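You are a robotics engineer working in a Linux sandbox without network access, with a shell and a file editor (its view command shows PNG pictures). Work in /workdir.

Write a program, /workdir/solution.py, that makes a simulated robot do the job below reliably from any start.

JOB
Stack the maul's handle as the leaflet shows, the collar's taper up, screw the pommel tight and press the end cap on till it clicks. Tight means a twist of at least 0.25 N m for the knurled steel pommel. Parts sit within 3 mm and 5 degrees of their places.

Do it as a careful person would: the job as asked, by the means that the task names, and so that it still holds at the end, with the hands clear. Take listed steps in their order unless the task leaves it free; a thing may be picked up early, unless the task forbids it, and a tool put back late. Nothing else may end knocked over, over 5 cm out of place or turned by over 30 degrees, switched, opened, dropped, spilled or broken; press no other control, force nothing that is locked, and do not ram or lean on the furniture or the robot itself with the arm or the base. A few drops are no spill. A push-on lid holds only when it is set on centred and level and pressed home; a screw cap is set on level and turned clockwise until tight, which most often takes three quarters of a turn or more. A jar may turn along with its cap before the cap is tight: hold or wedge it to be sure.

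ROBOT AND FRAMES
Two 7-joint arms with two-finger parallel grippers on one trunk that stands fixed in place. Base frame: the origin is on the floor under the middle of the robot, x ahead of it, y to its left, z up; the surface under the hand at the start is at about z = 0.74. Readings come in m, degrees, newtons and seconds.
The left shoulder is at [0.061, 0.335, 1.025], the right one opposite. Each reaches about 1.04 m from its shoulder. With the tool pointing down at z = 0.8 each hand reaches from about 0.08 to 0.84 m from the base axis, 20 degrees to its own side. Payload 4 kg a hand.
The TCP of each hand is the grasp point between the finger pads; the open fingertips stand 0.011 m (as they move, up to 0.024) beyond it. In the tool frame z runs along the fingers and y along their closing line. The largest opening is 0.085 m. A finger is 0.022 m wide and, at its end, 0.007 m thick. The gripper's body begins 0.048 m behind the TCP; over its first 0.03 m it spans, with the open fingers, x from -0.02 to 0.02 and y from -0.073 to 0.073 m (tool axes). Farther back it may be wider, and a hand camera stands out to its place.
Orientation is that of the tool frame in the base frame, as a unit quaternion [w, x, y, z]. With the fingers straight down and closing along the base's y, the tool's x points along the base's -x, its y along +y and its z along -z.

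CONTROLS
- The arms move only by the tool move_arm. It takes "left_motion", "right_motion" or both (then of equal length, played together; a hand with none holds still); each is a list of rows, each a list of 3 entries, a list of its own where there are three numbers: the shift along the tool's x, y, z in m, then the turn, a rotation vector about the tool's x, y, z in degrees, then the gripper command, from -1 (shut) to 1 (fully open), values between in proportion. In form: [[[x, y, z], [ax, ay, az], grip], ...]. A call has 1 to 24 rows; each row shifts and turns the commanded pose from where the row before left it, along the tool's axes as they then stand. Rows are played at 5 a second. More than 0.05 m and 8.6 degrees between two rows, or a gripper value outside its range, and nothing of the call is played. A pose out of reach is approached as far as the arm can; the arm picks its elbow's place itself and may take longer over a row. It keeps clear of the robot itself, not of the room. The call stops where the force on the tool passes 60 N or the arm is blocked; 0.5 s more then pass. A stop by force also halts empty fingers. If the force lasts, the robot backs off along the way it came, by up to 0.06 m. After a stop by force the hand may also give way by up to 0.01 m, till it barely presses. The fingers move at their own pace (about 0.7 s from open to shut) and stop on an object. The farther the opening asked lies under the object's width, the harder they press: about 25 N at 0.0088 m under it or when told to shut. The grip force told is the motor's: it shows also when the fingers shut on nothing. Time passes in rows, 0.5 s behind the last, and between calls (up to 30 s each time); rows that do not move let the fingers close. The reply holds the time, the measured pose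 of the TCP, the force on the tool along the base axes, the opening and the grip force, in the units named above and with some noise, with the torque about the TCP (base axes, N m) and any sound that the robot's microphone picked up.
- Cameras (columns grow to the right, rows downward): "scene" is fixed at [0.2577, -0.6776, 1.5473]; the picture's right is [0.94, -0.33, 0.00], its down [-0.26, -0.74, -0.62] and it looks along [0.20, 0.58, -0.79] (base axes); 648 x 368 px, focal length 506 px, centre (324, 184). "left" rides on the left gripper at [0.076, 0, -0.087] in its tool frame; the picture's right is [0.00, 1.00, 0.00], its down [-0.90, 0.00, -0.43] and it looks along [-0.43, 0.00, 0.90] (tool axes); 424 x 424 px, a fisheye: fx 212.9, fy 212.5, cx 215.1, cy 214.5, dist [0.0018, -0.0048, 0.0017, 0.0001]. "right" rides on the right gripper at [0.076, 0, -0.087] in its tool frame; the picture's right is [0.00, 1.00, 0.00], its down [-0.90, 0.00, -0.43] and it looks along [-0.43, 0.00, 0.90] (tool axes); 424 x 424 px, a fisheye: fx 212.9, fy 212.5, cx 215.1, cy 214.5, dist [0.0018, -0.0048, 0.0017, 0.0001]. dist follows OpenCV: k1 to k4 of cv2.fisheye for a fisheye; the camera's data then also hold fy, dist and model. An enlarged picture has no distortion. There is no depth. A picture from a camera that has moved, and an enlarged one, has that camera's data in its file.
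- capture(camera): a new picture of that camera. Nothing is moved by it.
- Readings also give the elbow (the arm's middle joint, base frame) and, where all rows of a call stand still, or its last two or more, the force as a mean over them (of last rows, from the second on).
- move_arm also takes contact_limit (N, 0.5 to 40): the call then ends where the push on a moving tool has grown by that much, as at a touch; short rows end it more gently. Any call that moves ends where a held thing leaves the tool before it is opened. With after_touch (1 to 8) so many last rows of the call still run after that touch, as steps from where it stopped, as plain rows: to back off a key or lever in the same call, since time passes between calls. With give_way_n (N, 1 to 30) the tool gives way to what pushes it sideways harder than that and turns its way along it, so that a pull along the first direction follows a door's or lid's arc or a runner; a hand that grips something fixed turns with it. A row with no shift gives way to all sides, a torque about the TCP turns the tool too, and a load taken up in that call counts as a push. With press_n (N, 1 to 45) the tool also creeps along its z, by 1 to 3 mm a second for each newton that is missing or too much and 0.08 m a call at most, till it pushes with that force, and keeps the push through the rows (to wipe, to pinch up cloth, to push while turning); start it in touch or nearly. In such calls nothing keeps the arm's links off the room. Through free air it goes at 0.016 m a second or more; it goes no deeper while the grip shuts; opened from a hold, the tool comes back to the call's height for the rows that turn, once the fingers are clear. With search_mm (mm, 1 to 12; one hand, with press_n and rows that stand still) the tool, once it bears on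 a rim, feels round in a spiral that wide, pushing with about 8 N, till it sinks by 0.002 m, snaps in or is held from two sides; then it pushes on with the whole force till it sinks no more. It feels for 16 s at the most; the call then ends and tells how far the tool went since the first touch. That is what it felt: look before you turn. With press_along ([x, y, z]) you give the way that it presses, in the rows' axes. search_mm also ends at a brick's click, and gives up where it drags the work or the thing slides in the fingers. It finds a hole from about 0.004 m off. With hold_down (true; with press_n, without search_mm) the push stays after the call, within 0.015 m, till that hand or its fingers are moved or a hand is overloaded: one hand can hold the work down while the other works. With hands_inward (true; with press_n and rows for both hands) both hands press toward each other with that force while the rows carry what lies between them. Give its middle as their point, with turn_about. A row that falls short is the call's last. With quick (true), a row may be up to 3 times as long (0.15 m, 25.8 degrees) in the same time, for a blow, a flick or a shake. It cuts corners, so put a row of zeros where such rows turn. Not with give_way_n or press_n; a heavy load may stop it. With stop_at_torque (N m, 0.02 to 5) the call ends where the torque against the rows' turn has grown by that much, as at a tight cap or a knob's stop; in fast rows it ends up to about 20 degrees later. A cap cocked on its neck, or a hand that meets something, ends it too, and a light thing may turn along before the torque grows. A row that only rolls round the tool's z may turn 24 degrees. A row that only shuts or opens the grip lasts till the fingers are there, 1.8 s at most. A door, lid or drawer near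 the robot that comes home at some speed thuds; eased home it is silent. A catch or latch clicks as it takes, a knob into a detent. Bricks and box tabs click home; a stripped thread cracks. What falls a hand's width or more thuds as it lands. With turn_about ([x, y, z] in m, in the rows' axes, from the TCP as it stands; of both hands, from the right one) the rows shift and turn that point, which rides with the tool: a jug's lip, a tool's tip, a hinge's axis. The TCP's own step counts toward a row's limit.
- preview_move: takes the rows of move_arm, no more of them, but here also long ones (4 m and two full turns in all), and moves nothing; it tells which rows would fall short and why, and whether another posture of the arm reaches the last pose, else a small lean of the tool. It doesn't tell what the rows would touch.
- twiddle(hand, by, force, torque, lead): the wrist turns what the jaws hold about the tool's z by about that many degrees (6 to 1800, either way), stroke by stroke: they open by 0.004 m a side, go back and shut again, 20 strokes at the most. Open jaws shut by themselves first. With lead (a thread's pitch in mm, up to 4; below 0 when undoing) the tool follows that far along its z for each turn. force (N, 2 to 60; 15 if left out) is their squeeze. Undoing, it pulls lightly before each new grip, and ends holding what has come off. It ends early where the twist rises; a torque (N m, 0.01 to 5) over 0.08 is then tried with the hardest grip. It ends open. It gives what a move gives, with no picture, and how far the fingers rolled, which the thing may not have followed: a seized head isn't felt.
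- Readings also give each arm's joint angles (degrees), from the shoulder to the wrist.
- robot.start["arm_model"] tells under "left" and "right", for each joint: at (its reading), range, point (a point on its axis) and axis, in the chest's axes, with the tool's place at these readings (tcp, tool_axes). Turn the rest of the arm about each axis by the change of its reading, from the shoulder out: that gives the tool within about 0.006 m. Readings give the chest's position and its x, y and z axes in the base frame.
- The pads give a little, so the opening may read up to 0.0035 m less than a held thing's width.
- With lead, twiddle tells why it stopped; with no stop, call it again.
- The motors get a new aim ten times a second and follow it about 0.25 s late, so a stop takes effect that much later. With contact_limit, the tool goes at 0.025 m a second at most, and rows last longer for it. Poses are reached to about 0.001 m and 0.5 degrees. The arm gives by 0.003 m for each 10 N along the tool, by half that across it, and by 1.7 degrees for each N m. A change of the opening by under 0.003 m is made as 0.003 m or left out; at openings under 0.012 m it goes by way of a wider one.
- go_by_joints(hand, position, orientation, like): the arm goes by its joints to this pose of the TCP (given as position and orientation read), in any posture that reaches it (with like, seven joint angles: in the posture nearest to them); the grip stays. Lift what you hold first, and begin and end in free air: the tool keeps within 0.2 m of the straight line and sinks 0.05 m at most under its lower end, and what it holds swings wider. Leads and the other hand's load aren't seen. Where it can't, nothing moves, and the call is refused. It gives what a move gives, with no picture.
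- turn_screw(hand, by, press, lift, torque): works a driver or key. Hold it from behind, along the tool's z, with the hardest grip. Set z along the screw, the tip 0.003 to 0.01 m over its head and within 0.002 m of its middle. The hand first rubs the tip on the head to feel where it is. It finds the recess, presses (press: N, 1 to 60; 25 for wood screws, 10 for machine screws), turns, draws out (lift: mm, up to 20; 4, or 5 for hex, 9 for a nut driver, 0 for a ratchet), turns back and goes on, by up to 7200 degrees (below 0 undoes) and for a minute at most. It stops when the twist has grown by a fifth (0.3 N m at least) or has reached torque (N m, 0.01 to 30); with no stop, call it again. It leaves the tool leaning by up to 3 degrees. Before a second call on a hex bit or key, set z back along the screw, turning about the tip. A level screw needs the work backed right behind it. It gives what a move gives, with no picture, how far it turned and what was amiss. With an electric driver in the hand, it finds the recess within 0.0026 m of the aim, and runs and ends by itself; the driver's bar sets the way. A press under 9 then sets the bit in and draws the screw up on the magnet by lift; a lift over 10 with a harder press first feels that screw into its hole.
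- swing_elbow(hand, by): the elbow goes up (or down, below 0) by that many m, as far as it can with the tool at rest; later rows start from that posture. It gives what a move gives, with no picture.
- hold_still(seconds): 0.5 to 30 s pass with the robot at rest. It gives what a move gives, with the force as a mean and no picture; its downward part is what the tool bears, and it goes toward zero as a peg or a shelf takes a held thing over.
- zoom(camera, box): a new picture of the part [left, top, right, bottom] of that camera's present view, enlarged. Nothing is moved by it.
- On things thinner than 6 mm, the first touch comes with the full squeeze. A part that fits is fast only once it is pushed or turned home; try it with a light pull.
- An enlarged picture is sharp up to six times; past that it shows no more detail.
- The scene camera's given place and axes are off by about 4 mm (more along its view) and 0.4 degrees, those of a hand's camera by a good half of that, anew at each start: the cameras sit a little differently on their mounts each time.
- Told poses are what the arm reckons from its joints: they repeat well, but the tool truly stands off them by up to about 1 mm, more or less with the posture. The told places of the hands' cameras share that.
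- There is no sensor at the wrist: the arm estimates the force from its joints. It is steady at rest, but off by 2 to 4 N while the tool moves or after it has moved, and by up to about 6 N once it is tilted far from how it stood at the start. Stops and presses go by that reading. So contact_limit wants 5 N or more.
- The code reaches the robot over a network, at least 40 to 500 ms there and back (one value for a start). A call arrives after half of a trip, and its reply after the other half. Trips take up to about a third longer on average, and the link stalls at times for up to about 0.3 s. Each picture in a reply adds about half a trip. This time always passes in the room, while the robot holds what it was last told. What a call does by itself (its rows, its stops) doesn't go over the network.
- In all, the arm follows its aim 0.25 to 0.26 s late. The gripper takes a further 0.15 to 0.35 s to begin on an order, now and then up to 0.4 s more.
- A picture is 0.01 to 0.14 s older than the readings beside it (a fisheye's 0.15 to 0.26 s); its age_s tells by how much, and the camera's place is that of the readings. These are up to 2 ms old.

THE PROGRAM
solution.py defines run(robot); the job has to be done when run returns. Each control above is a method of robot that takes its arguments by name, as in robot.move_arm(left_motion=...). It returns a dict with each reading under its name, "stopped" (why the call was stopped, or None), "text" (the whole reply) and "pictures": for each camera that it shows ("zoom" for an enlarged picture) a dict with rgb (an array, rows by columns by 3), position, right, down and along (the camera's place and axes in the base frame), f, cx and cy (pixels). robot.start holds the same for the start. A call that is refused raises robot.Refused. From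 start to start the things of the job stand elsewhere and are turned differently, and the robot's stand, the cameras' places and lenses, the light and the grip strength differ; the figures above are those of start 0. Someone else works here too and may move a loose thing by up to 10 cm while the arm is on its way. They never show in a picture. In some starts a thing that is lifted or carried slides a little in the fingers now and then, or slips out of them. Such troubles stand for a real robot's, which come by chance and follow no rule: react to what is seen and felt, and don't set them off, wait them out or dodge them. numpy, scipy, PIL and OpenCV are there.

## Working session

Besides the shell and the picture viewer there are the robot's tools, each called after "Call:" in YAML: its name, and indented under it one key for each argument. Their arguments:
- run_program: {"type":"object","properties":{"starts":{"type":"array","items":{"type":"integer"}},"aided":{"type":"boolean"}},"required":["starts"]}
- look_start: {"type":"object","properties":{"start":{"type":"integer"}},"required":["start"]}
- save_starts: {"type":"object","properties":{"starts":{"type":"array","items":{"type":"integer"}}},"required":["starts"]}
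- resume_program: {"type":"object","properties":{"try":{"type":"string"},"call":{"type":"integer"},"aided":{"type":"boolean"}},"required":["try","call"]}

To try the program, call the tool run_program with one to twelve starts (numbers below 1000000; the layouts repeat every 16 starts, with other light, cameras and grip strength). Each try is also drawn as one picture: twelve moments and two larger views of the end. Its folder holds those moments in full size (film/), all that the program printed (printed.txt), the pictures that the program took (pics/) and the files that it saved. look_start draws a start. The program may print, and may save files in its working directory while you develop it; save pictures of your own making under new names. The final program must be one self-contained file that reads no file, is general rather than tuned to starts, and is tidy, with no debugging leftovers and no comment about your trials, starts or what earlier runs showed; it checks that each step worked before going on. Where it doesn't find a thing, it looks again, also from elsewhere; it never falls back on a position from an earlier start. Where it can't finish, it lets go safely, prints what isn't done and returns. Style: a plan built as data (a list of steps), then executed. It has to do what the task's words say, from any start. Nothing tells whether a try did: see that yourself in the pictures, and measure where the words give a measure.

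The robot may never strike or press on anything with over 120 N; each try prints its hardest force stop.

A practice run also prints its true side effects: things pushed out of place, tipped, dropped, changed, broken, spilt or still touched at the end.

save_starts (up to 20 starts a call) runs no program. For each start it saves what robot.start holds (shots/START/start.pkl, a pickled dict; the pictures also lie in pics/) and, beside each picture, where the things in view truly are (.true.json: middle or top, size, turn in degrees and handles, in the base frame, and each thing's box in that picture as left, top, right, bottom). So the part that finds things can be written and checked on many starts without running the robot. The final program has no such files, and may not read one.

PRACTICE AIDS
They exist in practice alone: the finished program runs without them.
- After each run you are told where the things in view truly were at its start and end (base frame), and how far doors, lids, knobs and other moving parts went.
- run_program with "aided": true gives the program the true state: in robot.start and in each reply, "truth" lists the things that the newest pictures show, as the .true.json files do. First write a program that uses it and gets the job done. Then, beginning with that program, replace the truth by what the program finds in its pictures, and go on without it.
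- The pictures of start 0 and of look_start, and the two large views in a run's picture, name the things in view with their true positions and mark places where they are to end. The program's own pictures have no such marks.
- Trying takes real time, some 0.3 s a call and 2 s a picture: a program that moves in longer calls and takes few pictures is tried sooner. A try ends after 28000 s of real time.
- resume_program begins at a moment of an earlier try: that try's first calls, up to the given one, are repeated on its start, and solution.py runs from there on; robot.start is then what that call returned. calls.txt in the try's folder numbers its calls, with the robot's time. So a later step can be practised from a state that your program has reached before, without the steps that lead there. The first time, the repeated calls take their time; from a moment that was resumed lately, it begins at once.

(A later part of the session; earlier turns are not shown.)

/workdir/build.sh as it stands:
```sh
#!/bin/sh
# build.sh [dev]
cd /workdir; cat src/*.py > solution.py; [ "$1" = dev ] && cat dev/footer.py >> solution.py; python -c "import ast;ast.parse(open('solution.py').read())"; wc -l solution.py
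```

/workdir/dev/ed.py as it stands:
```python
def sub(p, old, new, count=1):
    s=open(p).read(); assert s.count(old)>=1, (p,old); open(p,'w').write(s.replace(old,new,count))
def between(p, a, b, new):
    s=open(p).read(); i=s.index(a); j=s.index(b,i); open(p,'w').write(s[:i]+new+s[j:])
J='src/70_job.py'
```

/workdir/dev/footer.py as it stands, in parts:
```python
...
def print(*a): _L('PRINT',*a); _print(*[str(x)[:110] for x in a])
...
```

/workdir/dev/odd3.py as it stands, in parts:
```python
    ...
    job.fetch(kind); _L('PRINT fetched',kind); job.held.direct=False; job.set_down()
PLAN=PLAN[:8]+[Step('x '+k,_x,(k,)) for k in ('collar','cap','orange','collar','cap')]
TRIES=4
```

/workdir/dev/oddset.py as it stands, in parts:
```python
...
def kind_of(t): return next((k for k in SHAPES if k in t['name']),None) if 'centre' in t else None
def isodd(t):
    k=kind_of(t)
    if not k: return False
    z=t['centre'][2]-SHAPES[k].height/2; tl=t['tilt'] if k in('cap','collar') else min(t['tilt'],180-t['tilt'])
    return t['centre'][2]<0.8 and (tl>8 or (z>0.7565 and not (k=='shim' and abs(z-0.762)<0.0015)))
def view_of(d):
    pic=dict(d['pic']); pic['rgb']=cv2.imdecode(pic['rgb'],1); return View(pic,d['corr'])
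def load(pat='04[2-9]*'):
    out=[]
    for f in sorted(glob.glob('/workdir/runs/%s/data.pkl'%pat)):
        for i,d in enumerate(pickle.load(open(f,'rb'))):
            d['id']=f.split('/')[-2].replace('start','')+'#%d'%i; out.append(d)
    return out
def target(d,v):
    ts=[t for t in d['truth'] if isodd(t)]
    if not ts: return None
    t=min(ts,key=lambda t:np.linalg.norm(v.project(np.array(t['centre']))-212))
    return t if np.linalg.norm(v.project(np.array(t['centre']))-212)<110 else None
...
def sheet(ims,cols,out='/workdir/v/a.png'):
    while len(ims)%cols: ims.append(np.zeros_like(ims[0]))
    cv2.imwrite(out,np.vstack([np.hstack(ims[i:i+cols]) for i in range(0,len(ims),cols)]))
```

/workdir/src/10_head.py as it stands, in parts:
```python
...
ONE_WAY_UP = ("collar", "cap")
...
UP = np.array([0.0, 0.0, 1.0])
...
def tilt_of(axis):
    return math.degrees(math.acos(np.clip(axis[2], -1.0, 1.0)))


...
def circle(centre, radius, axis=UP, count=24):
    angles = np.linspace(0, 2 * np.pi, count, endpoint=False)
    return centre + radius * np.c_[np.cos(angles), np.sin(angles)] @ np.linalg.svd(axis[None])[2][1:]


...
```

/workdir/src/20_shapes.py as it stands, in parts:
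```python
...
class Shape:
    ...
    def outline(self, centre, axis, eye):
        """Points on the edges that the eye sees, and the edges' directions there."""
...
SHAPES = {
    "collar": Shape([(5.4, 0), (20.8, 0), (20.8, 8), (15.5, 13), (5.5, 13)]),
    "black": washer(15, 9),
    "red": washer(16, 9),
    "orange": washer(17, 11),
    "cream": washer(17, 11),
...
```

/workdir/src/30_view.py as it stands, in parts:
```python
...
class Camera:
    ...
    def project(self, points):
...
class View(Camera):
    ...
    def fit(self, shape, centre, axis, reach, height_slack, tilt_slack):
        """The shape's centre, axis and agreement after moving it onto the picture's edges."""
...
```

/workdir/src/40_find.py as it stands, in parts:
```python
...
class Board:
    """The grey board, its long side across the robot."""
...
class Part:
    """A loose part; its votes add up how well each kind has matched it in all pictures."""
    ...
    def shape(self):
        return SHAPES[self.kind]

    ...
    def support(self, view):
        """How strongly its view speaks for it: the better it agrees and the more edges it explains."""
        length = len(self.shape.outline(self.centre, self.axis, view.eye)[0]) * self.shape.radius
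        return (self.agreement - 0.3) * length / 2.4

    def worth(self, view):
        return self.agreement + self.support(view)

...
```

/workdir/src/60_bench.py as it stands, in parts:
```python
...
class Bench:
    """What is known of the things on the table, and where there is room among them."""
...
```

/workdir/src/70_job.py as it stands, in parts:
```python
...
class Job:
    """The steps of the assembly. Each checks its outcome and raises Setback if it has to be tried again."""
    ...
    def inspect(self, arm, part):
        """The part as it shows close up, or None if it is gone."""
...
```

```bash
cd /workdir && for s in 58 62 63; do echo == $s; awk '/STEP x/{f=1} f' runs/045_start$s/log.txt | grep -v " id \| odd " | sed 's/true brass//; s/the commanded pose.*//' | cut -c1-150; done
```

```text
== 58
  83.2 STEP x collar
  83.2   choose collar [393.5, -76.2, 760.8] right 298 30.0 False
  87.9   inspected ('collar', 0, 0.89, ' collar err [-0.8, -0.0, 0.7] tilt 0')
  95.5   picked collar 0.0411 [-6.1, 0.0, 20.2]
  96.5   posture right [-24.8, 50.7, -49.9, 110.8, 11.0, 37.2, 90.0] elbow [0.349, -0.472, 1.295] at [0.4112, -0.1343, 0.8143] set_down/carry_low/move
  97.3    swing_elbow right None  z 0.8143 F [1.7, -0.2, -1.4] o 0.0411 [-0.4, 39.0, -10.7, 111.7, -33.5, 43.2, 132.0] 
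 120.4 PRINT MESS collar edge [('collar', [0.415, -0.152, 0.76], 180)]
 120.4   choose collar [414.1, -152.5, 760.4] right 207 0.0 True
 125.8   inspected ('collar', 179, 0.82, ' collar err [-0.7, 0.5, -0.0] tilt 180')
 125.8 PRINT x collar: the collar lies otherwise than it seemed
 125.8   choose collar [414.3, -151.5, 760.0] left 21 30.0 False
 137.1   inspected ('collar', 180, 0.9, ' collar err [0.0, -0.6, -0.4] tilt 180')
 145.5   picked collar 0.0408 [-6.2, -0.0, 20.4]
 165.1   inspected None
 173.8   choose collar [416.9, -210.5, 760.5] right 239 0.0 True
 178.5   inspected ('collar', 179, 0.82, ' collar err [-1.2, 0.4, -0.7] tilt 180')
 178.5 PRINT x collar: the collar lies otherwise than it seemed
 178.5   choose collar [416.8, -209.6, 759.3] left 58 30.0 False
 188.8   inspected ('collar', 180, 0.89, ' collar err [0.1, 0.3, -3.0] tilt 180')
 196.6   picked collar 0.042 [-7.6, -0.0, 22.9]
 215.6   inspected ('collar', 179, 0.8, ' collar err [0.1, 0.1, -2.2] tilt 180')
 215.6   choose collar [436.1, -192.9, 757.8] left 220 30.0 False
 221.1   inspected ('collar', 168, 0.82, ' collar err [-1.3, -1.7, 1.1] tilt 180')
 229.1   picked collar 0.0417 [-5.6, -0.0, 19.9]
 242.5   inspected None
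 251.6   choose collar [436.2, -160.6, 774.0] right 225 0.0 False
 259.5   inspected ('collar', 90, 0.76, ' collar err [-0.6, 0.4, 0.1] tilt 90')
 267.7   picked collar 0.0405 [0.6, 0.0, 3.9]
 283.3   inspected ('collar', 0, 0.81, ' collar err [-0.2, 0.5, 1.0] tilt 0')
 283.3 PRINT x collar: the collar doesn't come to lie level
 283.3   choose collar [458.8, -211.5, 761.0] right 147 0.0 True
 287.3   inspected ('collar', 0, 0.81, ' collar err [-0.2, -0.2, 1.0] tilt 0')
 294.9   picked collar 0.0417 [0.8, -0.0, 16.6]
 294.9 PRINT fetched collar
 300.6   inspected ('collar', 0, 0.82, ' collar err [-0.2, -0.1, 0.5] tilt 0')
 300.6 STEP x cap
 300.6   choose cap [445.7, 92.6, 760.6] right 288 30.0 False
 310.1   inspected ('cap', 0, 0.81, ' end cap err [-0.7, 0.3, 1.1] tilt 0')
 317.5   picked cap 0.018 [-4.8, 0.0, 21.1]
 343.8 PRINT MESS cap edge [('cap', [0.503, 0.027, 0.76], 180)]
 343.8   choose cap [502.5, 25.8, 760.3] right 219 0.0 True
 349.5   inspected ('cap', 177, 0.82, ' end cap err [0.6, 0.8, 2.0] tilt 180')
 349.5 PRINT x cap: the cap lies otherwise than it seemed
 349.5   choose cap [503.6, 27.8, 762.0] right 284 30.0 False
 356.4   inspected ('cap', 0, 0.87, ' end cap err [-0.5, -0.9, 0.3] tilt 180')
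 356.4 PRINT x cap: the cap lies otherwise than it seemed
 356.4   choose cap [502.5, 26.1, 760.3] right 174 0.0 True
 365.1   inspected ('cap', 176, 0.82, ' end cap err [0.0, -0.0, 2.5] tilt 180')
 365.1 PRINT x cap: the cap lies otherwise than it seemed
 365.1   choose cap [503.0, 27.0, 762.5] left 40 30.0 False
 376.2   inspected ('cap', 0, 0.92, ' end cap err [0.2, -0.7, -0.2] tilt 180')
 376.2 PRINT x cap: the cap lies otherwise than it seemed
 376.2 PRINT Stopped at 'x cap': 4 tries failed
 376.2 PRINT Not done: x cap; x orange; x collar; x cap
 382.5 elbows (-0.472, 0.3632) board [504.0, 114.0] cpu 42.123144574 pics 62
== 62
  89.5 STEP x collar
  89.5   choose collar [555.4, -246.8, 760.8] right 270 30.0 False
  95.8   inspected ('collar', 0, 0.87, ' collar err [-0.2, -0.4, 1.6] tilt 0')
 104.7   picked collar 0.0422 [-5.4, -0.0, 18.5]
 107.2    swing_elbow right None  z 0.8131 F [0.4, 0.5, -1.4] o 0.0422 [-16.7, 49.7, -8.6, 84.8, -29.5, 53.3, 115.3] 
 108.5    move_arm right stopped in row 6 (right hand): the held thing left the tool; the comma thud z 0.9999 F [-0.3, -0.7, 0.5] o 0.0041
 110.5 PRINT x collar: the right arm was stopped: stopped in row 6 (right hand): the held thing left the tool; 
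 114.3   choose collar [606.3, -280.8, 760.8] right 181 0.0 True
 120.8   inspected ('collar', 0, 0.8, ' collar err [0.4, -1.0, 0.7] tilt 0')
 128.0   picked collar 0.0415 [0.5, 0.0, 16.8]
 128.0 PRINT fetched collar
 135.2   inspected ('collar', 0, 0.8, ' collar err [0.0, -0.6, 0.8] tilt 0')
 135.2 STEP x cap
 135.2   choose cap [386.9, 138.8, 760.5] right 295 30.0 False
 144.3   inspected ('cap', 0, 0.84, ' end cap err [0.5, -1.2, 0.9] tilt 0')
 152.6   picked cap 0.0167 [-4.8, 0.0, 21.6]
 152.6    move_arm right stopped in row 1 (right hand): the held thing left the tool; the comma  z 0.8246 F [1.0, 0.8, 1.4] o 0.0
 153.6 PRINT x cap: the right arm was stopped: stopped in row 1 (right hand): the held thing left the tool; 
 163.3   choose cap [387.5, 132.3, 760.5] left 148 0.0 True
 169.9   inspected ('cap', 0, 0.8, ' end cap err [-1.0, 1.3, 0.7] tilt 0')
 176.1   picked cap 0.0167 [0.1, 0.0, 19.5]
 176.1 PRINT fetched cap
 182.6   inspected ('cap', 0, 0.8, ' end cap err [-0.4, -0.0, 0.4] tilt 0')
 182.6 STEP x orange
 182.6   choose orange [638.2, 87.1, 759.5] left 102 30.0 False
 188.8   inspected ('orange', 0, 0.8, 'true orange err [-1.5, -0.1, 0.3] tilt 0')
 197.0   picked orange 0.034 [-5.9, 0.0, 21.4]
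 222.1 PRINT MESS orange edge [('orange', [0.631, -0.008, 0.771], 90)]
 222.1   choose orange [455.3, -254.8, 759.3] right 226 0.0 True
 236.5   inspected ('orange', 0, 0.81, 'true orange err [-0.1, -0.6, 0.8] tilt 0')
 245.0   picked orange 0.0337 [0.5, -0.0, 18.5]
 245.0 PRINT fetched orange
 252.4   inspected ('orange', 0, 0.82, 'true orange err [-0.1, -0.3, 0.7] tilt 0')
 252.4 STEP x collar
 252.4   choose collar [560.0, -258.6, 760.8] right 124 30.0 False
 260.8   inspected ('collar', 0, 0.88, ' collar err [-1.1, -0.4, 0.8] tilt 0')
 269.8   picked collar 0.0422 [-5.1, -0.0, 19.1]
 292.8 PRINT MESS collar edge [('collar', [0.56, -0.29, 0.76], 180)]
 292.8   choose collar [560.7, -290.4, 760.3] right 185 0.0 True
 303.7   inspected ('collar', 179, 0.79, ' collar err [-0.0, -0.7, -0.5] tilt 180')
 303.7 PRINT x collar: the collar lies otherwise than it seemed
 303.7   choose collar [560.0, -290.7, 759.5] right 115 30.0 False
 312.9   inspected ('collar', 180, 0.88, ' collar err [-0.5, -0.2, -2.2] tilt 180')
 320.7    move_arm right stopped in row 1 (right hand): the held thing left the tool; the comma  z 0.8163 F [2.0, 3.6, -1.9] o 0.0211
 321.9 PRINT x collar: the right arm was stopped: stopped in row 1 (right hand): the held thing left the tool; 
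 331.7   choose collar [561.6, -284.8, 760.5] right 231 0.0 True
 341.8   inspected ('collar', 179, 0.81, ' collar err [0.5, -0.4, 0.1] tilt 180')
 341.8 PRINT x collar: the collar lies otherwise than it seemed
 341.8   choose collar [561.5, -285.4, 760.1] right 276 30.0 False
 348.4   inspected ('collar', 179, 0.88, ' collar err [0.9, -1.0, -1.0] tilt 180')
 357.6   picked collar 0.0411 [-5.9, 0.0, 21.2]
 357.6   posture right [-29.1, 42.5, -17.9, 104.8, -28.4, 40.7, 118.9] elbow [0.3037, -0.4732, 1.336] at [0.5176, -0.3089, 0.8157] set_down/carry_low/
 358.9    swing_elbow right None  z 0.8152 F [1.6, 0.9, -0.7] o 0.0411 [-20.6, 41.0, -5.1, 105.2, -39.2, 45.0, 128.2] 
 378.8   inspected ('collar', 89, 0.77, ' collar err [-0.2, -0.3, 0.4] tilt 90')
 378.8   choose collar [509.8, -290.3, 775.4] right 106 0.0 False
 384.3   inspected ('collar', 89, 0.8, ' collar err [-0.4, -0.3, 0.1] tilt 90')
 390.8   picked collar 0.0415 [0.1, -0.0, 4.1]
 403.1   inspected ('collar', 0, 0.83, ' collar err [0.5, -1.0, 0.9] tilt 0')
 403.1   choose collar [514.5, -298.0, 760.9] right 185 0.0 True
 409.7   inspected ('collar', 0, 0.8, ' collar err [0.8, -0.6, 0.7] tilt 0')
 419.3   picked collar 0.0408 [0.2, -0.0, 17.7]
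 419.3 PRINT fetched collar
 425.5   inspected ('collar', 0, 0.8, ' collar err [0.2, -0.3, 1.0] tilt 0')
 425.5 STEP x cap
 425.5   choose cap [409.6, 182.0, 760.4] right 341 30.0 False
 435.7   inspected ('cap', 0, 0.85, ' end cap err [0.9, -0.7, 0.9] tilt 0')
 444.1   picked cap 0.0167 [-5.5, -0.0, 24.3]
 472.5 PRINT MESS cap edge [('cap', [0.419, 0.164, 0.76], 180)]
 472.5   choose cap [418.0, 165.2, 760.3] left 165 0.0 True
 483.9   inspected ('cap', 177, 0.81, ' end cap err [-1.7, 0.9, -1.1] tilt 180')
 483.9 PRINT x cap: the cap lies otherwise than it seemed
 483.9   choose cap [417.3, 164.9, 758.9] right 340 30.0 False
 496.0   inspected ('cap', 0, 0.89, ' end cap err [1.6, -0.9, 0.6] tilt 180')
 496.0 PRINT x cap: the cap lies otherwise than it seemed
 496.0   choose cap [420.6, 163.1, 760.6] right 209 0.0 True
 506.2   inspected ('cap', 0, 0.77, ' end cap err [-0.9, -1.3, 1.6] tilt 180')
 515.1   picked cap 0.0177 [1.1, -0.0, 18.5]
 515.1 PRINT fetched cap
 522.7   inspected ('cap', 154, 0.83, ' end cap err [-2.9, -3.4, -2.7] tilt 180')
 522.7 PRINT The maul is assembled.
 522.7 elbows (-0.4732, 0.3611) board [510.0, 32.0] cpu 60.553473092 pics 90
== 63
  79.0 STEP x collar
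  79.0   choose collar [392.0, -338.1, 760.7] left 76 30.0 False
  88.5   inspected ('collar', 0, 0.83, ' collar err [-0.0, -0.2, 0.8] tilt 0')
  96.7   picked collar 0.042 [-4.8, 0.0, 19.8]
 122.3 PRINT MESS collar edge [('collar', [0.378, -0.268, 0.76], 180)]
 122.3   choose collar [377.9, -268.3, 760.7] right 202 0.0 True
 128.0   inspected ('collar', 179, 0.8, ' collar err [0.6, 0.3, 0.4] tilt 180')
 128.0 PRINT x collar: the collar lies otherwise than it seemed
 128.0   choose collar [378.6, -267.7, 760.4] left 28 30.0 False
 138.7   inspected ('collar', 179, 0.88, ' collar err [0.3, -0.9, -1.9] tilt 180')
 145.1   picked collar 0.0408 [-7.1, -0.0, 21.7]
 150.2   posture left [80.2, 64.1, -2.9, 50.5, 42.4, 85.7, 58.0] elbow [0.13, -0.042, 1.2089] at [0.3445, -0.2244, 0.8519] fetch/set_down/move/glide S
 152.2   posture left [80.3, 64.2, -2.8, 50.5, 42.4, 85.7, 57.9] elbow [0.1289, -0.0423, 1.2081] at [0.3447, -0.2243, 0.8516] fetch/set_down/move/glid
 152.9   posture left [80.3, 64.2, -2.8, 50.5, 42.4, 85.7, 57.9] elbow [0.1289, -0.0423, 1.2081] at [0.3447, -0.2244, 0.8517] fetch/set_down/move/glid
 153.7 PRINT x collar: the left arm fell short
 153.7   posture left [80.3, 60.9, -2.9, 48.3, 42.3, 89.9, 61.4] elbow [0.127, -0.031, 1.2303] at [0.3441, -0.2246, 0.9009] set_down/fly/unwind/glide 
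 157.3    go_by_joints left None  z 1.1003 F [1.0, -2.1, 0.5] o 0.0408 [5.3, 6.6, 0.7, 89.4, 0.1, 84.0, 55.3] 
 165.4   posture left [78.9, 61.8, -7.9, 52.3, 43.1, 84.5, 57.8] elbow [0.1369, -0.032, 1.2239] at [0.3248, -0.2333, 0.8574] fetch/set_down/move/glide
 167.4 PRINT x collar: the left arm fell short
 167.4   posture left [78.9, 60.2, -8.0, 51.2, 42.9, 86.7, 59.4] elbow [0.1362, -0.0269, 1.2351] at [0.3247, -0.2329, 0.8812] set_down/fly/unwind/glid
 170.3    go_by_joints left None  z 1.0997 F [0.9, -2.2, -0.3] o 0.0408 [4.8, 6.6, 0.3, 89.5, -0.1, 83.9, 55.5] 
 187.4   inspected ('collar', 90, 0.7, ' collar err [-0.1, -1.6, -0.1] tilt 90')
 187.4   choose collar [311.9, -213.6, 773.9] right 216 0.0 False
 197.4   inspected ('collar', 90, 0.79, ' collar err [0.3, -0.0, 0.4] tilt 90')
 205.0   picked collar 0.0404 [0.8, 0.0, 3.9]
 217.2   inspected ('collar', 0, 0.82, ' collar err [0.3, -0.0, 0.7] tilt 0')
 217.2   choose collar [323.3, -215.0, 760.7] right 170 0.0 True
 220.9   inspected ('collar', 0, 0.83, ' collar err [-0.1, 0.4, 0.5] tilt 0')
 229.2   picked collar 0.0416 [-0.3, -0.0, 16.6]
 229.2 PRINT fetched collar
 234.1   inspected ('collar', 0, 0.8, ' collar err [0.9, 0.1, 0.2] tilt 0')
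 234.1 STEP x cap
 234.1   choose cap [352.3, 91.5, 760.6] right 301 30.0 False
 243.0   inspected ('cap', 0, 0.84, ' end cap err [0.4, -0.8, 0.6] tilt 0')
 250.2   picked cap 0.0168 [-5.6, 0.0, 21.0]
 273.4 PRINT MESS cap edge [('cap', [0.344, 0.129, 0.76], 180)]
 273.4   choose cap [344.0, 127.3, 760.3] left 144 0.0 True
 282.4   inspected None
 286.8 PRINT x cap: the cap is not where it was
 295.9   choose cap [344.8, 126.4, 760.4] left 99 0.0 True
 300.6   inspected None
 304.1 PRINT x cap: the cap is not where it was
 313.8   choose cap [344.8, 126.3, 760.3] left 189 0.0 True
 320.4   inspected ('cap', 152, 0.83, ' end cap err [-5.3, -1.9, -3.1] tilt 180')
 320.4 PRINT x cap: the cap lies otherwise than it seemed
 320.4   choose cap [338.7, 127.1, 756.9] left 193 0.0 False
 324.7   inspected ('cap', 177, 0.81, ' end cap err [0.5, -1.7, 2.6] tilt 180')
 332.1   picked cap 0.0172 [0.1, -0.0, 17.6]
 344.7   inspected ('cap', 176, 0.82, ' end cap err [1.5, -0.4, 1.3] tilt 180')
 344.7   choose cap [340.5, 172.6, 761.3] left 235 30.0 False
 350.6   inspected ('cap', 0, 0.91, ' end cap err [-0.8, -1.4, 0.3] tilt 180')
 350.6 PRINT x cap: the cap lies otherwise than it seemed
 350.6 PRINT Stopped at 'x cap': 4 tries failed
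 350.6 PRINT Not done: x cap; x orange; x collar; x cap
 358.4 elbows (-0.4152, 0.3621) board [446.0, -24.0] cpu 46.935647417 pics 73
```

```bash
cd /workdir && cat > dev/t51.py <<'EOF'
exec(open('/workdir/dev/oddset.py').read())
D=load('045*'); ims=[]
for d in D:
    if 'inspect' not in d['tag']: continue
    v=view_of(d); t=target(d,v)
    if not t or kind_of(t)!='cap': continue
    c=np.array(t['centre']); sh=SHAPES['cap']
    fs=[Part('cap',*v.fit(sh,c,a,0.003,0.001,3)) for a in (UP,-UP)]
    print(d['id'],[(round(p.agreement,2),round(p.worth(v),2),round(tilt_of(p.axis))) for p in fs])
    u=v.project(c).round().astype(int); h=60; k=2.5
    crop=cv2.resize(v.rgb[u[1]-h:u[1]+h,u[0]-h:u[0]+h],None,fx=k,fy=k,interpolation=cv2.INTER_CUBIC)[...,::-1].copy()
    for p,col in zip(fs,((0,255,0),(255,0,255))):
        for q in v.project(sh.outline(p.centre,p.axis,v.eye)[0]): cv2.circle(crop,tuple(((q-u+h+0.5)*k).astype(int)),1,col,-1)
    ims.append(crop)
sheet(ims[:12],4)
EOF
python dev/t51.py
```

```text
045_58#58 [(0.78, np.float64(1.06), 3), (0.82, np.float64(1.18), 177)]
045_58#59 [(0.87, np.float64(1.09), 1), (0.8, np.float64(1.09), 178)]
045_58#60 [(0.69, np.float64(0.92), 5), (0.82, np.float64(1.17), 176)]
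045_58#61 [(0.92, np.float64(1.15), 0), (0.87, np.float64(1.1), 176)]
045_62#86 [(0.77, np.float64(1.04), 3), (0.81, np.float64(1.17), 177)]
045_62#87 [(0.89, np.float64(1.12), 0), (0.85, np.float64(1.14), 175)]
045_62#88 [(0.75, np.float64(1.01), 4), (0.79, np.float64(1.12), 176)]
045_62#89 [(0.69, np.float64(0.91), 6), (0.79, np.float64(1.13), 176)]
045_63#47 [(0.81, np.float64(1.11), 6), (0.8, np.float64(1.16), 176)]
045_63#58 [(0.8, np.float64(1.1), 5), (0.79, np.float64(1.15), 177)]
045_63#69 [(0.69, np.float64(0.91), 6), (0.79, np.float64(1.13), 176)]
045_63#70 [(0.62, np.float64(0.8), 6), (0.81, np.float64(1.15), 177)]
045_63#71 [(0.79, np.float64(1.08), 3), (0.82, np.float64(1.18), 176)]
045_63#72 [(0.92, np.float64(1.15), 1), (0.87, np.float64(1.16), 175)]
```

View /workdir/v/a.png

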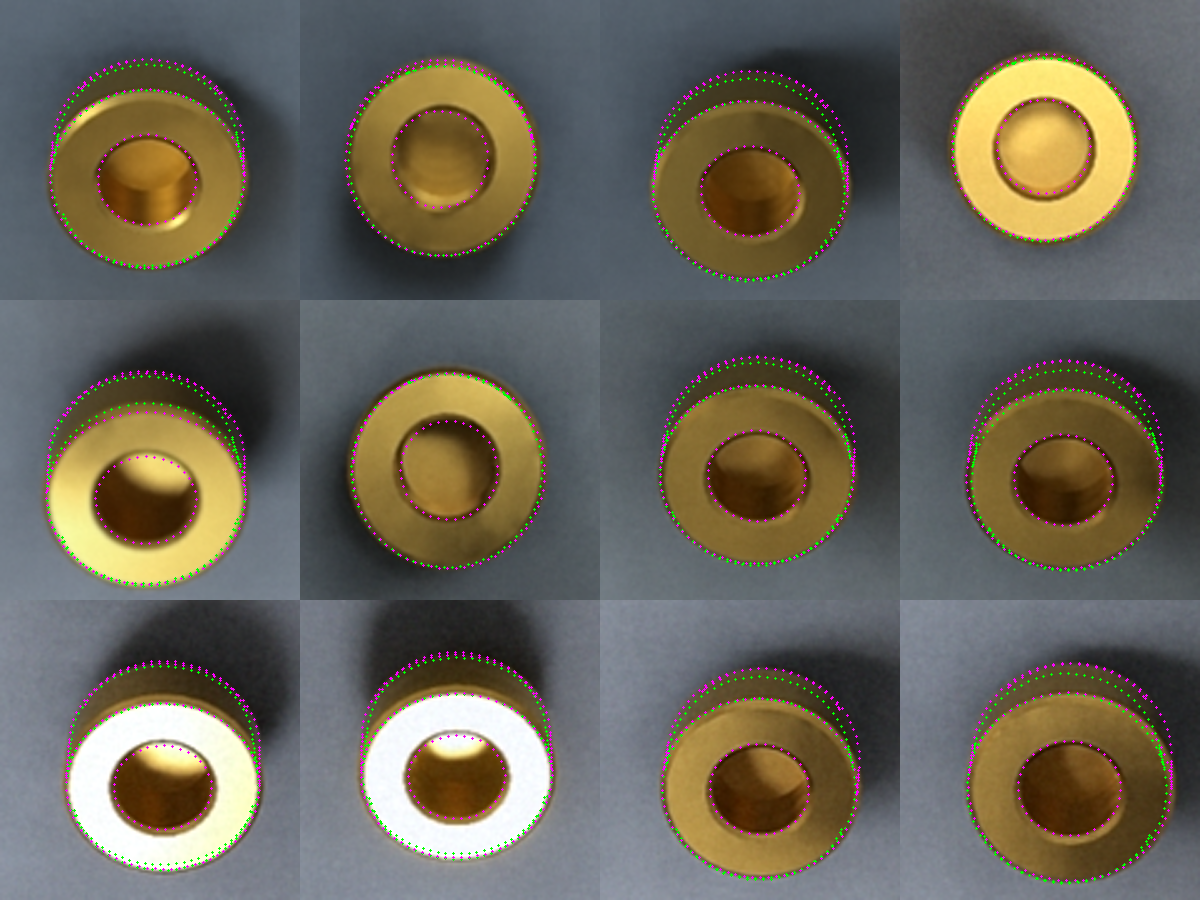

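```bash
cd /workdir && python - <<'EOF'
exec(open('dev/ed.py').read())
F='src/40_find.py'
between(F,'    def support(self, view):','    def resembles','''    def support(self, view):
        """How strongly its view speaks for it: the better it agrees and the more edges it explains."""
        return (self.agreement - 0.3) * len(self.shape.outline(self.centre, self.axis, view.eye)[0]) / 150

    def worth(self, view):
        return self.agreement + 1.5 * self.support(view)

''')
EOF
cat > dev/t52.py <<'EOF'
exec(open('/workdir/dev/oddset.py').read())
import sys,collections
R=[]
half=int(sys.argv[1]); rng=np.random.default_rng(half)
class A: pass
for f in sorted(glob.glob('/workdir/runs/0[234]*/data.pkl'))[half::2]:
  for i,d in enumerate(pickle.load(open(f,'rb'))):
    if not ('inspect' in d['tag'] or 'odd_hover' in d['tag']) or not d['truth']: continue
    v=view_of(d); b=Board(*d['board'])
    ts=[t for t in d['truth'] if kind_of(t) and t['centre'][2]<0.79]
    if not ts: continue
    t=min(ts,key=lambda t:np.linalg.norm(v.project(np.array(t['centre']))-212))
    if np.linalg.norm(v.project(np.array(t['centre']))-212)>70: continue
    k=kind_of(t); c=np.array(t['centre'])
    if not isodd(t) and k not in ONE_WAY_UP and rng.random()>0.25: continue
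    j=Job.__new__(Job); j.bench=Bench(); j.bench.board=b; a=A(); a.grey=d['grey']; a.look=lambda p:v
    n=j.inspect(a,Part(k,c+rng.uniform(-0.003,0.003,3),UP,1.0,Counter({k:0.2})))
    R.append(dict(id=f.split('/')[-2]+'#%d'%i,k=k,tilt=t['tilt'],odd=isodd(t),seen=n and (n.kind,round(n.agreement,2),round(tilt_of(n.axis)),round(float(np.linalg.norm(n.centre-c))*1000,1))))
pickle.dump(R,open('/tmp/t52_%d.pkl'%half,'wb'))
EOF
cat > dev/t52s.py <<'EOF'
import pickle,numpy as np
R=pickle.load(open('/tmp/t52_0.pkl','rb'))+pickle.load(open('/tmp/t52_1.pkl','rb'))
print(len(R),sum(r['odd'] for r in R))
for r in R:
    n=r['seen']; t=r['tilt']
    if not n or n[0]!=r['k'] or n[3]>4 or (abs(n[2]-t)>(9 if r['odd'] else 5) and (r['k'] in('cap','collar') or abs(180-n[2]-t)>9)): print(*r.values())
EOF
export OMP_NUM_THREADS=1 OPENBLAS_NUM_THREADS=1; time (python dev/t52.py 0 & python dev/t52.py 1; wait); python dev/t52s.py
```

```text
416 157
042_start1#84 pommel 90 True None
042_start1#85 pommel 90 True None
043_start10#64 cap 153 True ('cap', 0.82, 26, 4.9)
043_start3#56 black 0 False ('black', 0.76, 10, 2.1)
044_start59#82 cap 0 False ('cap', 0.61, 19, 4.4)
042_start8#80 pommel 90 True None
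043_start13#81 pommel 35 True None
044_start58#41 collar 180 True ('collar', 0.84, 170, 1.3)
044_start58#50 collar 180 True ('collar', 0.83, 167, 2.1)
044_start58#77 collar 180 True ('collar', 0.83, 168, 0.9)
044_start58#84 collar 180 True ('collar', 0.84, 170, 0.8)
044_start58#112 collar 180 True ('collar', 0.85, 169, 2.0)
045_start58#43 collar 180 True ('collar', 0.82, 168, 2.4)
045_start63#47 cap 180 True None
045_start63#58 cap 180 True None
real	3m40.825s
user	6m51.129s
sys	0m1.221s
```

```bash
cd /workdir && python - <<'EOF'
exec(open('dev/ed.py').read())
F='src/40_find.py'
between(F,'    def support(self, view):','    def resembles','''    def support(self, view):
        """How strongly its view speaks for it: the better it agrees and the longer the edges it explains."""
        length = len(self.shape.outline(self.centre, self.axis, view.eye)[0]) * self.shape.radius
        return (self.agreement - 0.3) * length / 2.4

    def worth(self, view):
        """A measure like support for comparing poses, in which the part's size doesn't count."""
        return self.agreement + self.support(view) * 0.024 / self.shape.radius

''')
sub('dev/odd3.py',"('collar','cap','orange','collar','cap')","('cap','pommel','cap')")
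sub('dev/odd3.py',"TRIES=4","TRIES=7")
EOF
./build.sh dev; cat dev/odd3.py >> solution.py
```

```text
1791 solution.py
```

Call:
run_program:
  starts: [58,63]
  aided: true

```text
start 58: the program ran to its end; ended at 680 s after 440 calls; force stops 0; side effects: none; picture: runs/046_start58/film.png
truly, at the start (base frame, m): maul head middle [0.414, 0.161, 0.851], turned 95.0 degrees; brass collar middle [0.394, -0.076, 0.76], turned -137.0 degrees; black leather washer middle [0.661, 0.428, 0.758], turned -15.0 degrees; red leather washer middle [0.448, 0.0, 0.758], turned 61.0 degrees; brass shim middle [0.475, -0.115, 0.763], turned -90.0 degrees; orange leather washer middle [0.67, 0.223, 0.759], turned -113.0 degrees; cream leather washer middle [0.385, 0.274, 0.759], turned 47.0 degrees; orange leather washer middle [0.617, -0.181, 0.759], turned -91.0 degrees; cream leather washer middle [0.521, 0.323, 0.759], turned 72.0 degrees; brass shim middle [0.475, 0.255, 0.763], turned -90.0 degrees; red leather washer middle [0.552, 0.385, 0.758], turned -135.0 degrees; black leather washer middle [0.595, 0.013, 0.758], turned -15.0 degrees; knurled steel pommel middle [0.555, 0.071, 0.76], turned 92.0 degrees; brass end cap middle [0.446, 0.093, 0.76], turned 156.0 degrees; maul board middle [0.505, 0.115, 0.753], turned -90.0 degrees
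truly, at the end (base frame, m): maul head middle [0.414, 0.161, 0.851], turned 95.0 degrees; brass collar middle [0.394, -0.076, 0.76], turned -137.0 degrees; black leather washer middle [0.661, 0.428, 0.758], turned -15.0 degrees; red leather washer middle [0.448, 0.0, 0.758], turned 61.0 degrees; brass shim middle [0.475, -0.115, 0.763], turned -90.0 degrees; orange leather washer middle [0.67, 0.223, 0.759], turned -113.0 degrees; cream leather washer middle [0.385, 0.274, 0.759], turned 47.0 degrees; orange leather washer middle [0.617, -0.181, 0.759], turned -91.0 degrees; cream leather washer middle [0.521, 0.323, 0.759], turned 72.0 degrees; brass shim middle [0.475, 0.255, 0.763], turned -90.0 degrees; red leather washer middle [0.552, 0.385, 0.758], turned -135.0 degrees; black leather washer middle [0.595, 0.013, 0.758], turned -15.0 degrees; knurled steel pommel middle [0.554, 0.063, 0.76], turned 73.0 degrees; brass end cap middle [0.513, 0.015, 0.76], turned -27.0 degrees; maul board middle [0.505, 0.115, 0.753], turned -90.0 degrees; maul leaflet middle [0.857, 0.117, 0.873], turned -105.0 degrees
x cap: the cap lies otherwise than it seemed
x cap: the cap doesn't come to lie level
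x pommel: the pommel is not where it was
x pommel: the right arm was stopped: stopped in row 1 (right hand): the held thing left the tool; the commande
x cap: the cap lies otherwise than it seemed
The maul is assembled.

start 63: the program ran to its end; ended at 493 s after 332 calls; force stops 0; side effects: none; picture: runs/046_start63/film.png
truly, at the start (base frame, m): maul head middle [0.481, -0.046, 0.851], turned 8.0 degrees; brass collar middle [0.393, -0.338, 0.76], turned -107.0 degrees; black leather washer middle [0.579, 0.29, 0.758], turned -115.0 degrees; red leather washer middle [0.295, 0.034, 0.758], turned 94.0 degrees; brass shim middle [0.413, -0.252, 0.763], turned -90.0 degrees; orange leather washer middle [0.581, -0.16, 0.759], turned 107.0 degrees; cream leather washer middle [0.32, -0.079, 0.759], turned 30.0 degrees; orange leather washer middle [0.505, -0.236, 0.759], turned -7.0 degrees; cream leather washer middle [0.402, 0.25, 0.759], turned 167.0 degrees; brass shim middle [0.416, 0.118, 0.763], turned -90.0 degrees; red leather washer middle [0.414, 0.061, 0.758], turned 130.0 degrees; black leather washer middle [0.509, 0.091, 0.758], turned -8.0 degrees; knurled steel pommel middle [0.348, 0.038, 0.76], turned 73.0 degrees; brass end cap middle [0.351, 0.094, 0.76], turned 150.0 degrees; maul board middle [0.445, -0.022, 0.753], turned -90.0 degrees; maul leaflet middle [0.794, 0.079, 0.873], turned -96.0 degrees
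truly, at the end (base frame, m): maul head middle [0.481, -0.046, 0.851], turned 8.0 degrees; brass collar middle [0.393, -0.338, 0.76], turned -107.0 degrees; black leather washer middle [0.579, 0.29, 0.758], turned -115.0 degrees; red leather washer middle [0.295, 0.034, 0.758], turned 94.0 degrees; brass shim middle [0.413, -0.252, 0.763], turned -90.0 degrees; orange leather washer middle [0.581, -0.16, 0.759], turned 107.0 degrees; cream leather washer middle [0.32, -0.079, 0.759], turned 30.0 degrees; orange leather washer middle [0.505, -0.236, 0.759], turned -7.0 degrees; cream leather washer middle [0.402, 0.25, 0.759], turned 167.0 degrees; brass shim middle [0.416, 0.118, 0.763], turned -90.0 degrees; red leather washer middle [0.414, 0.061, 0.758], turned 130.0 degrees; black leather washer middle [0.509, 0.091, 0.758], turned -8.0 degrees; knurled steel pommel middle [0.359, 0.014, 0.773], turned 113.0 degrees; brass end cap middle [0.316, 0.158, 0.76], turned 36.0 degrees; yellow duster middle [0.612, 0.509, 0.763], its own corners [[0.721, 0.535, 0.742], [0.627, 0.519, 0.74], [0.535, 0.418, 0.741], [0.632, 0.538, 0.802]], 20% lying open
x pommel: the pommel is not where it was
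x pommel: the pommel is not where it was
x pommel: the pommel lies otherwise than it seemed
x pommel: the pommel is not where it was
x pommel: the pommel lies otherwise than it seemed
x pommel: the pommel is not where it was
x pommel: the pommel lies otherwise than it seemed
Stopped at 'x pommel': 7 tries failed
Not done: x pommel; x cap
```

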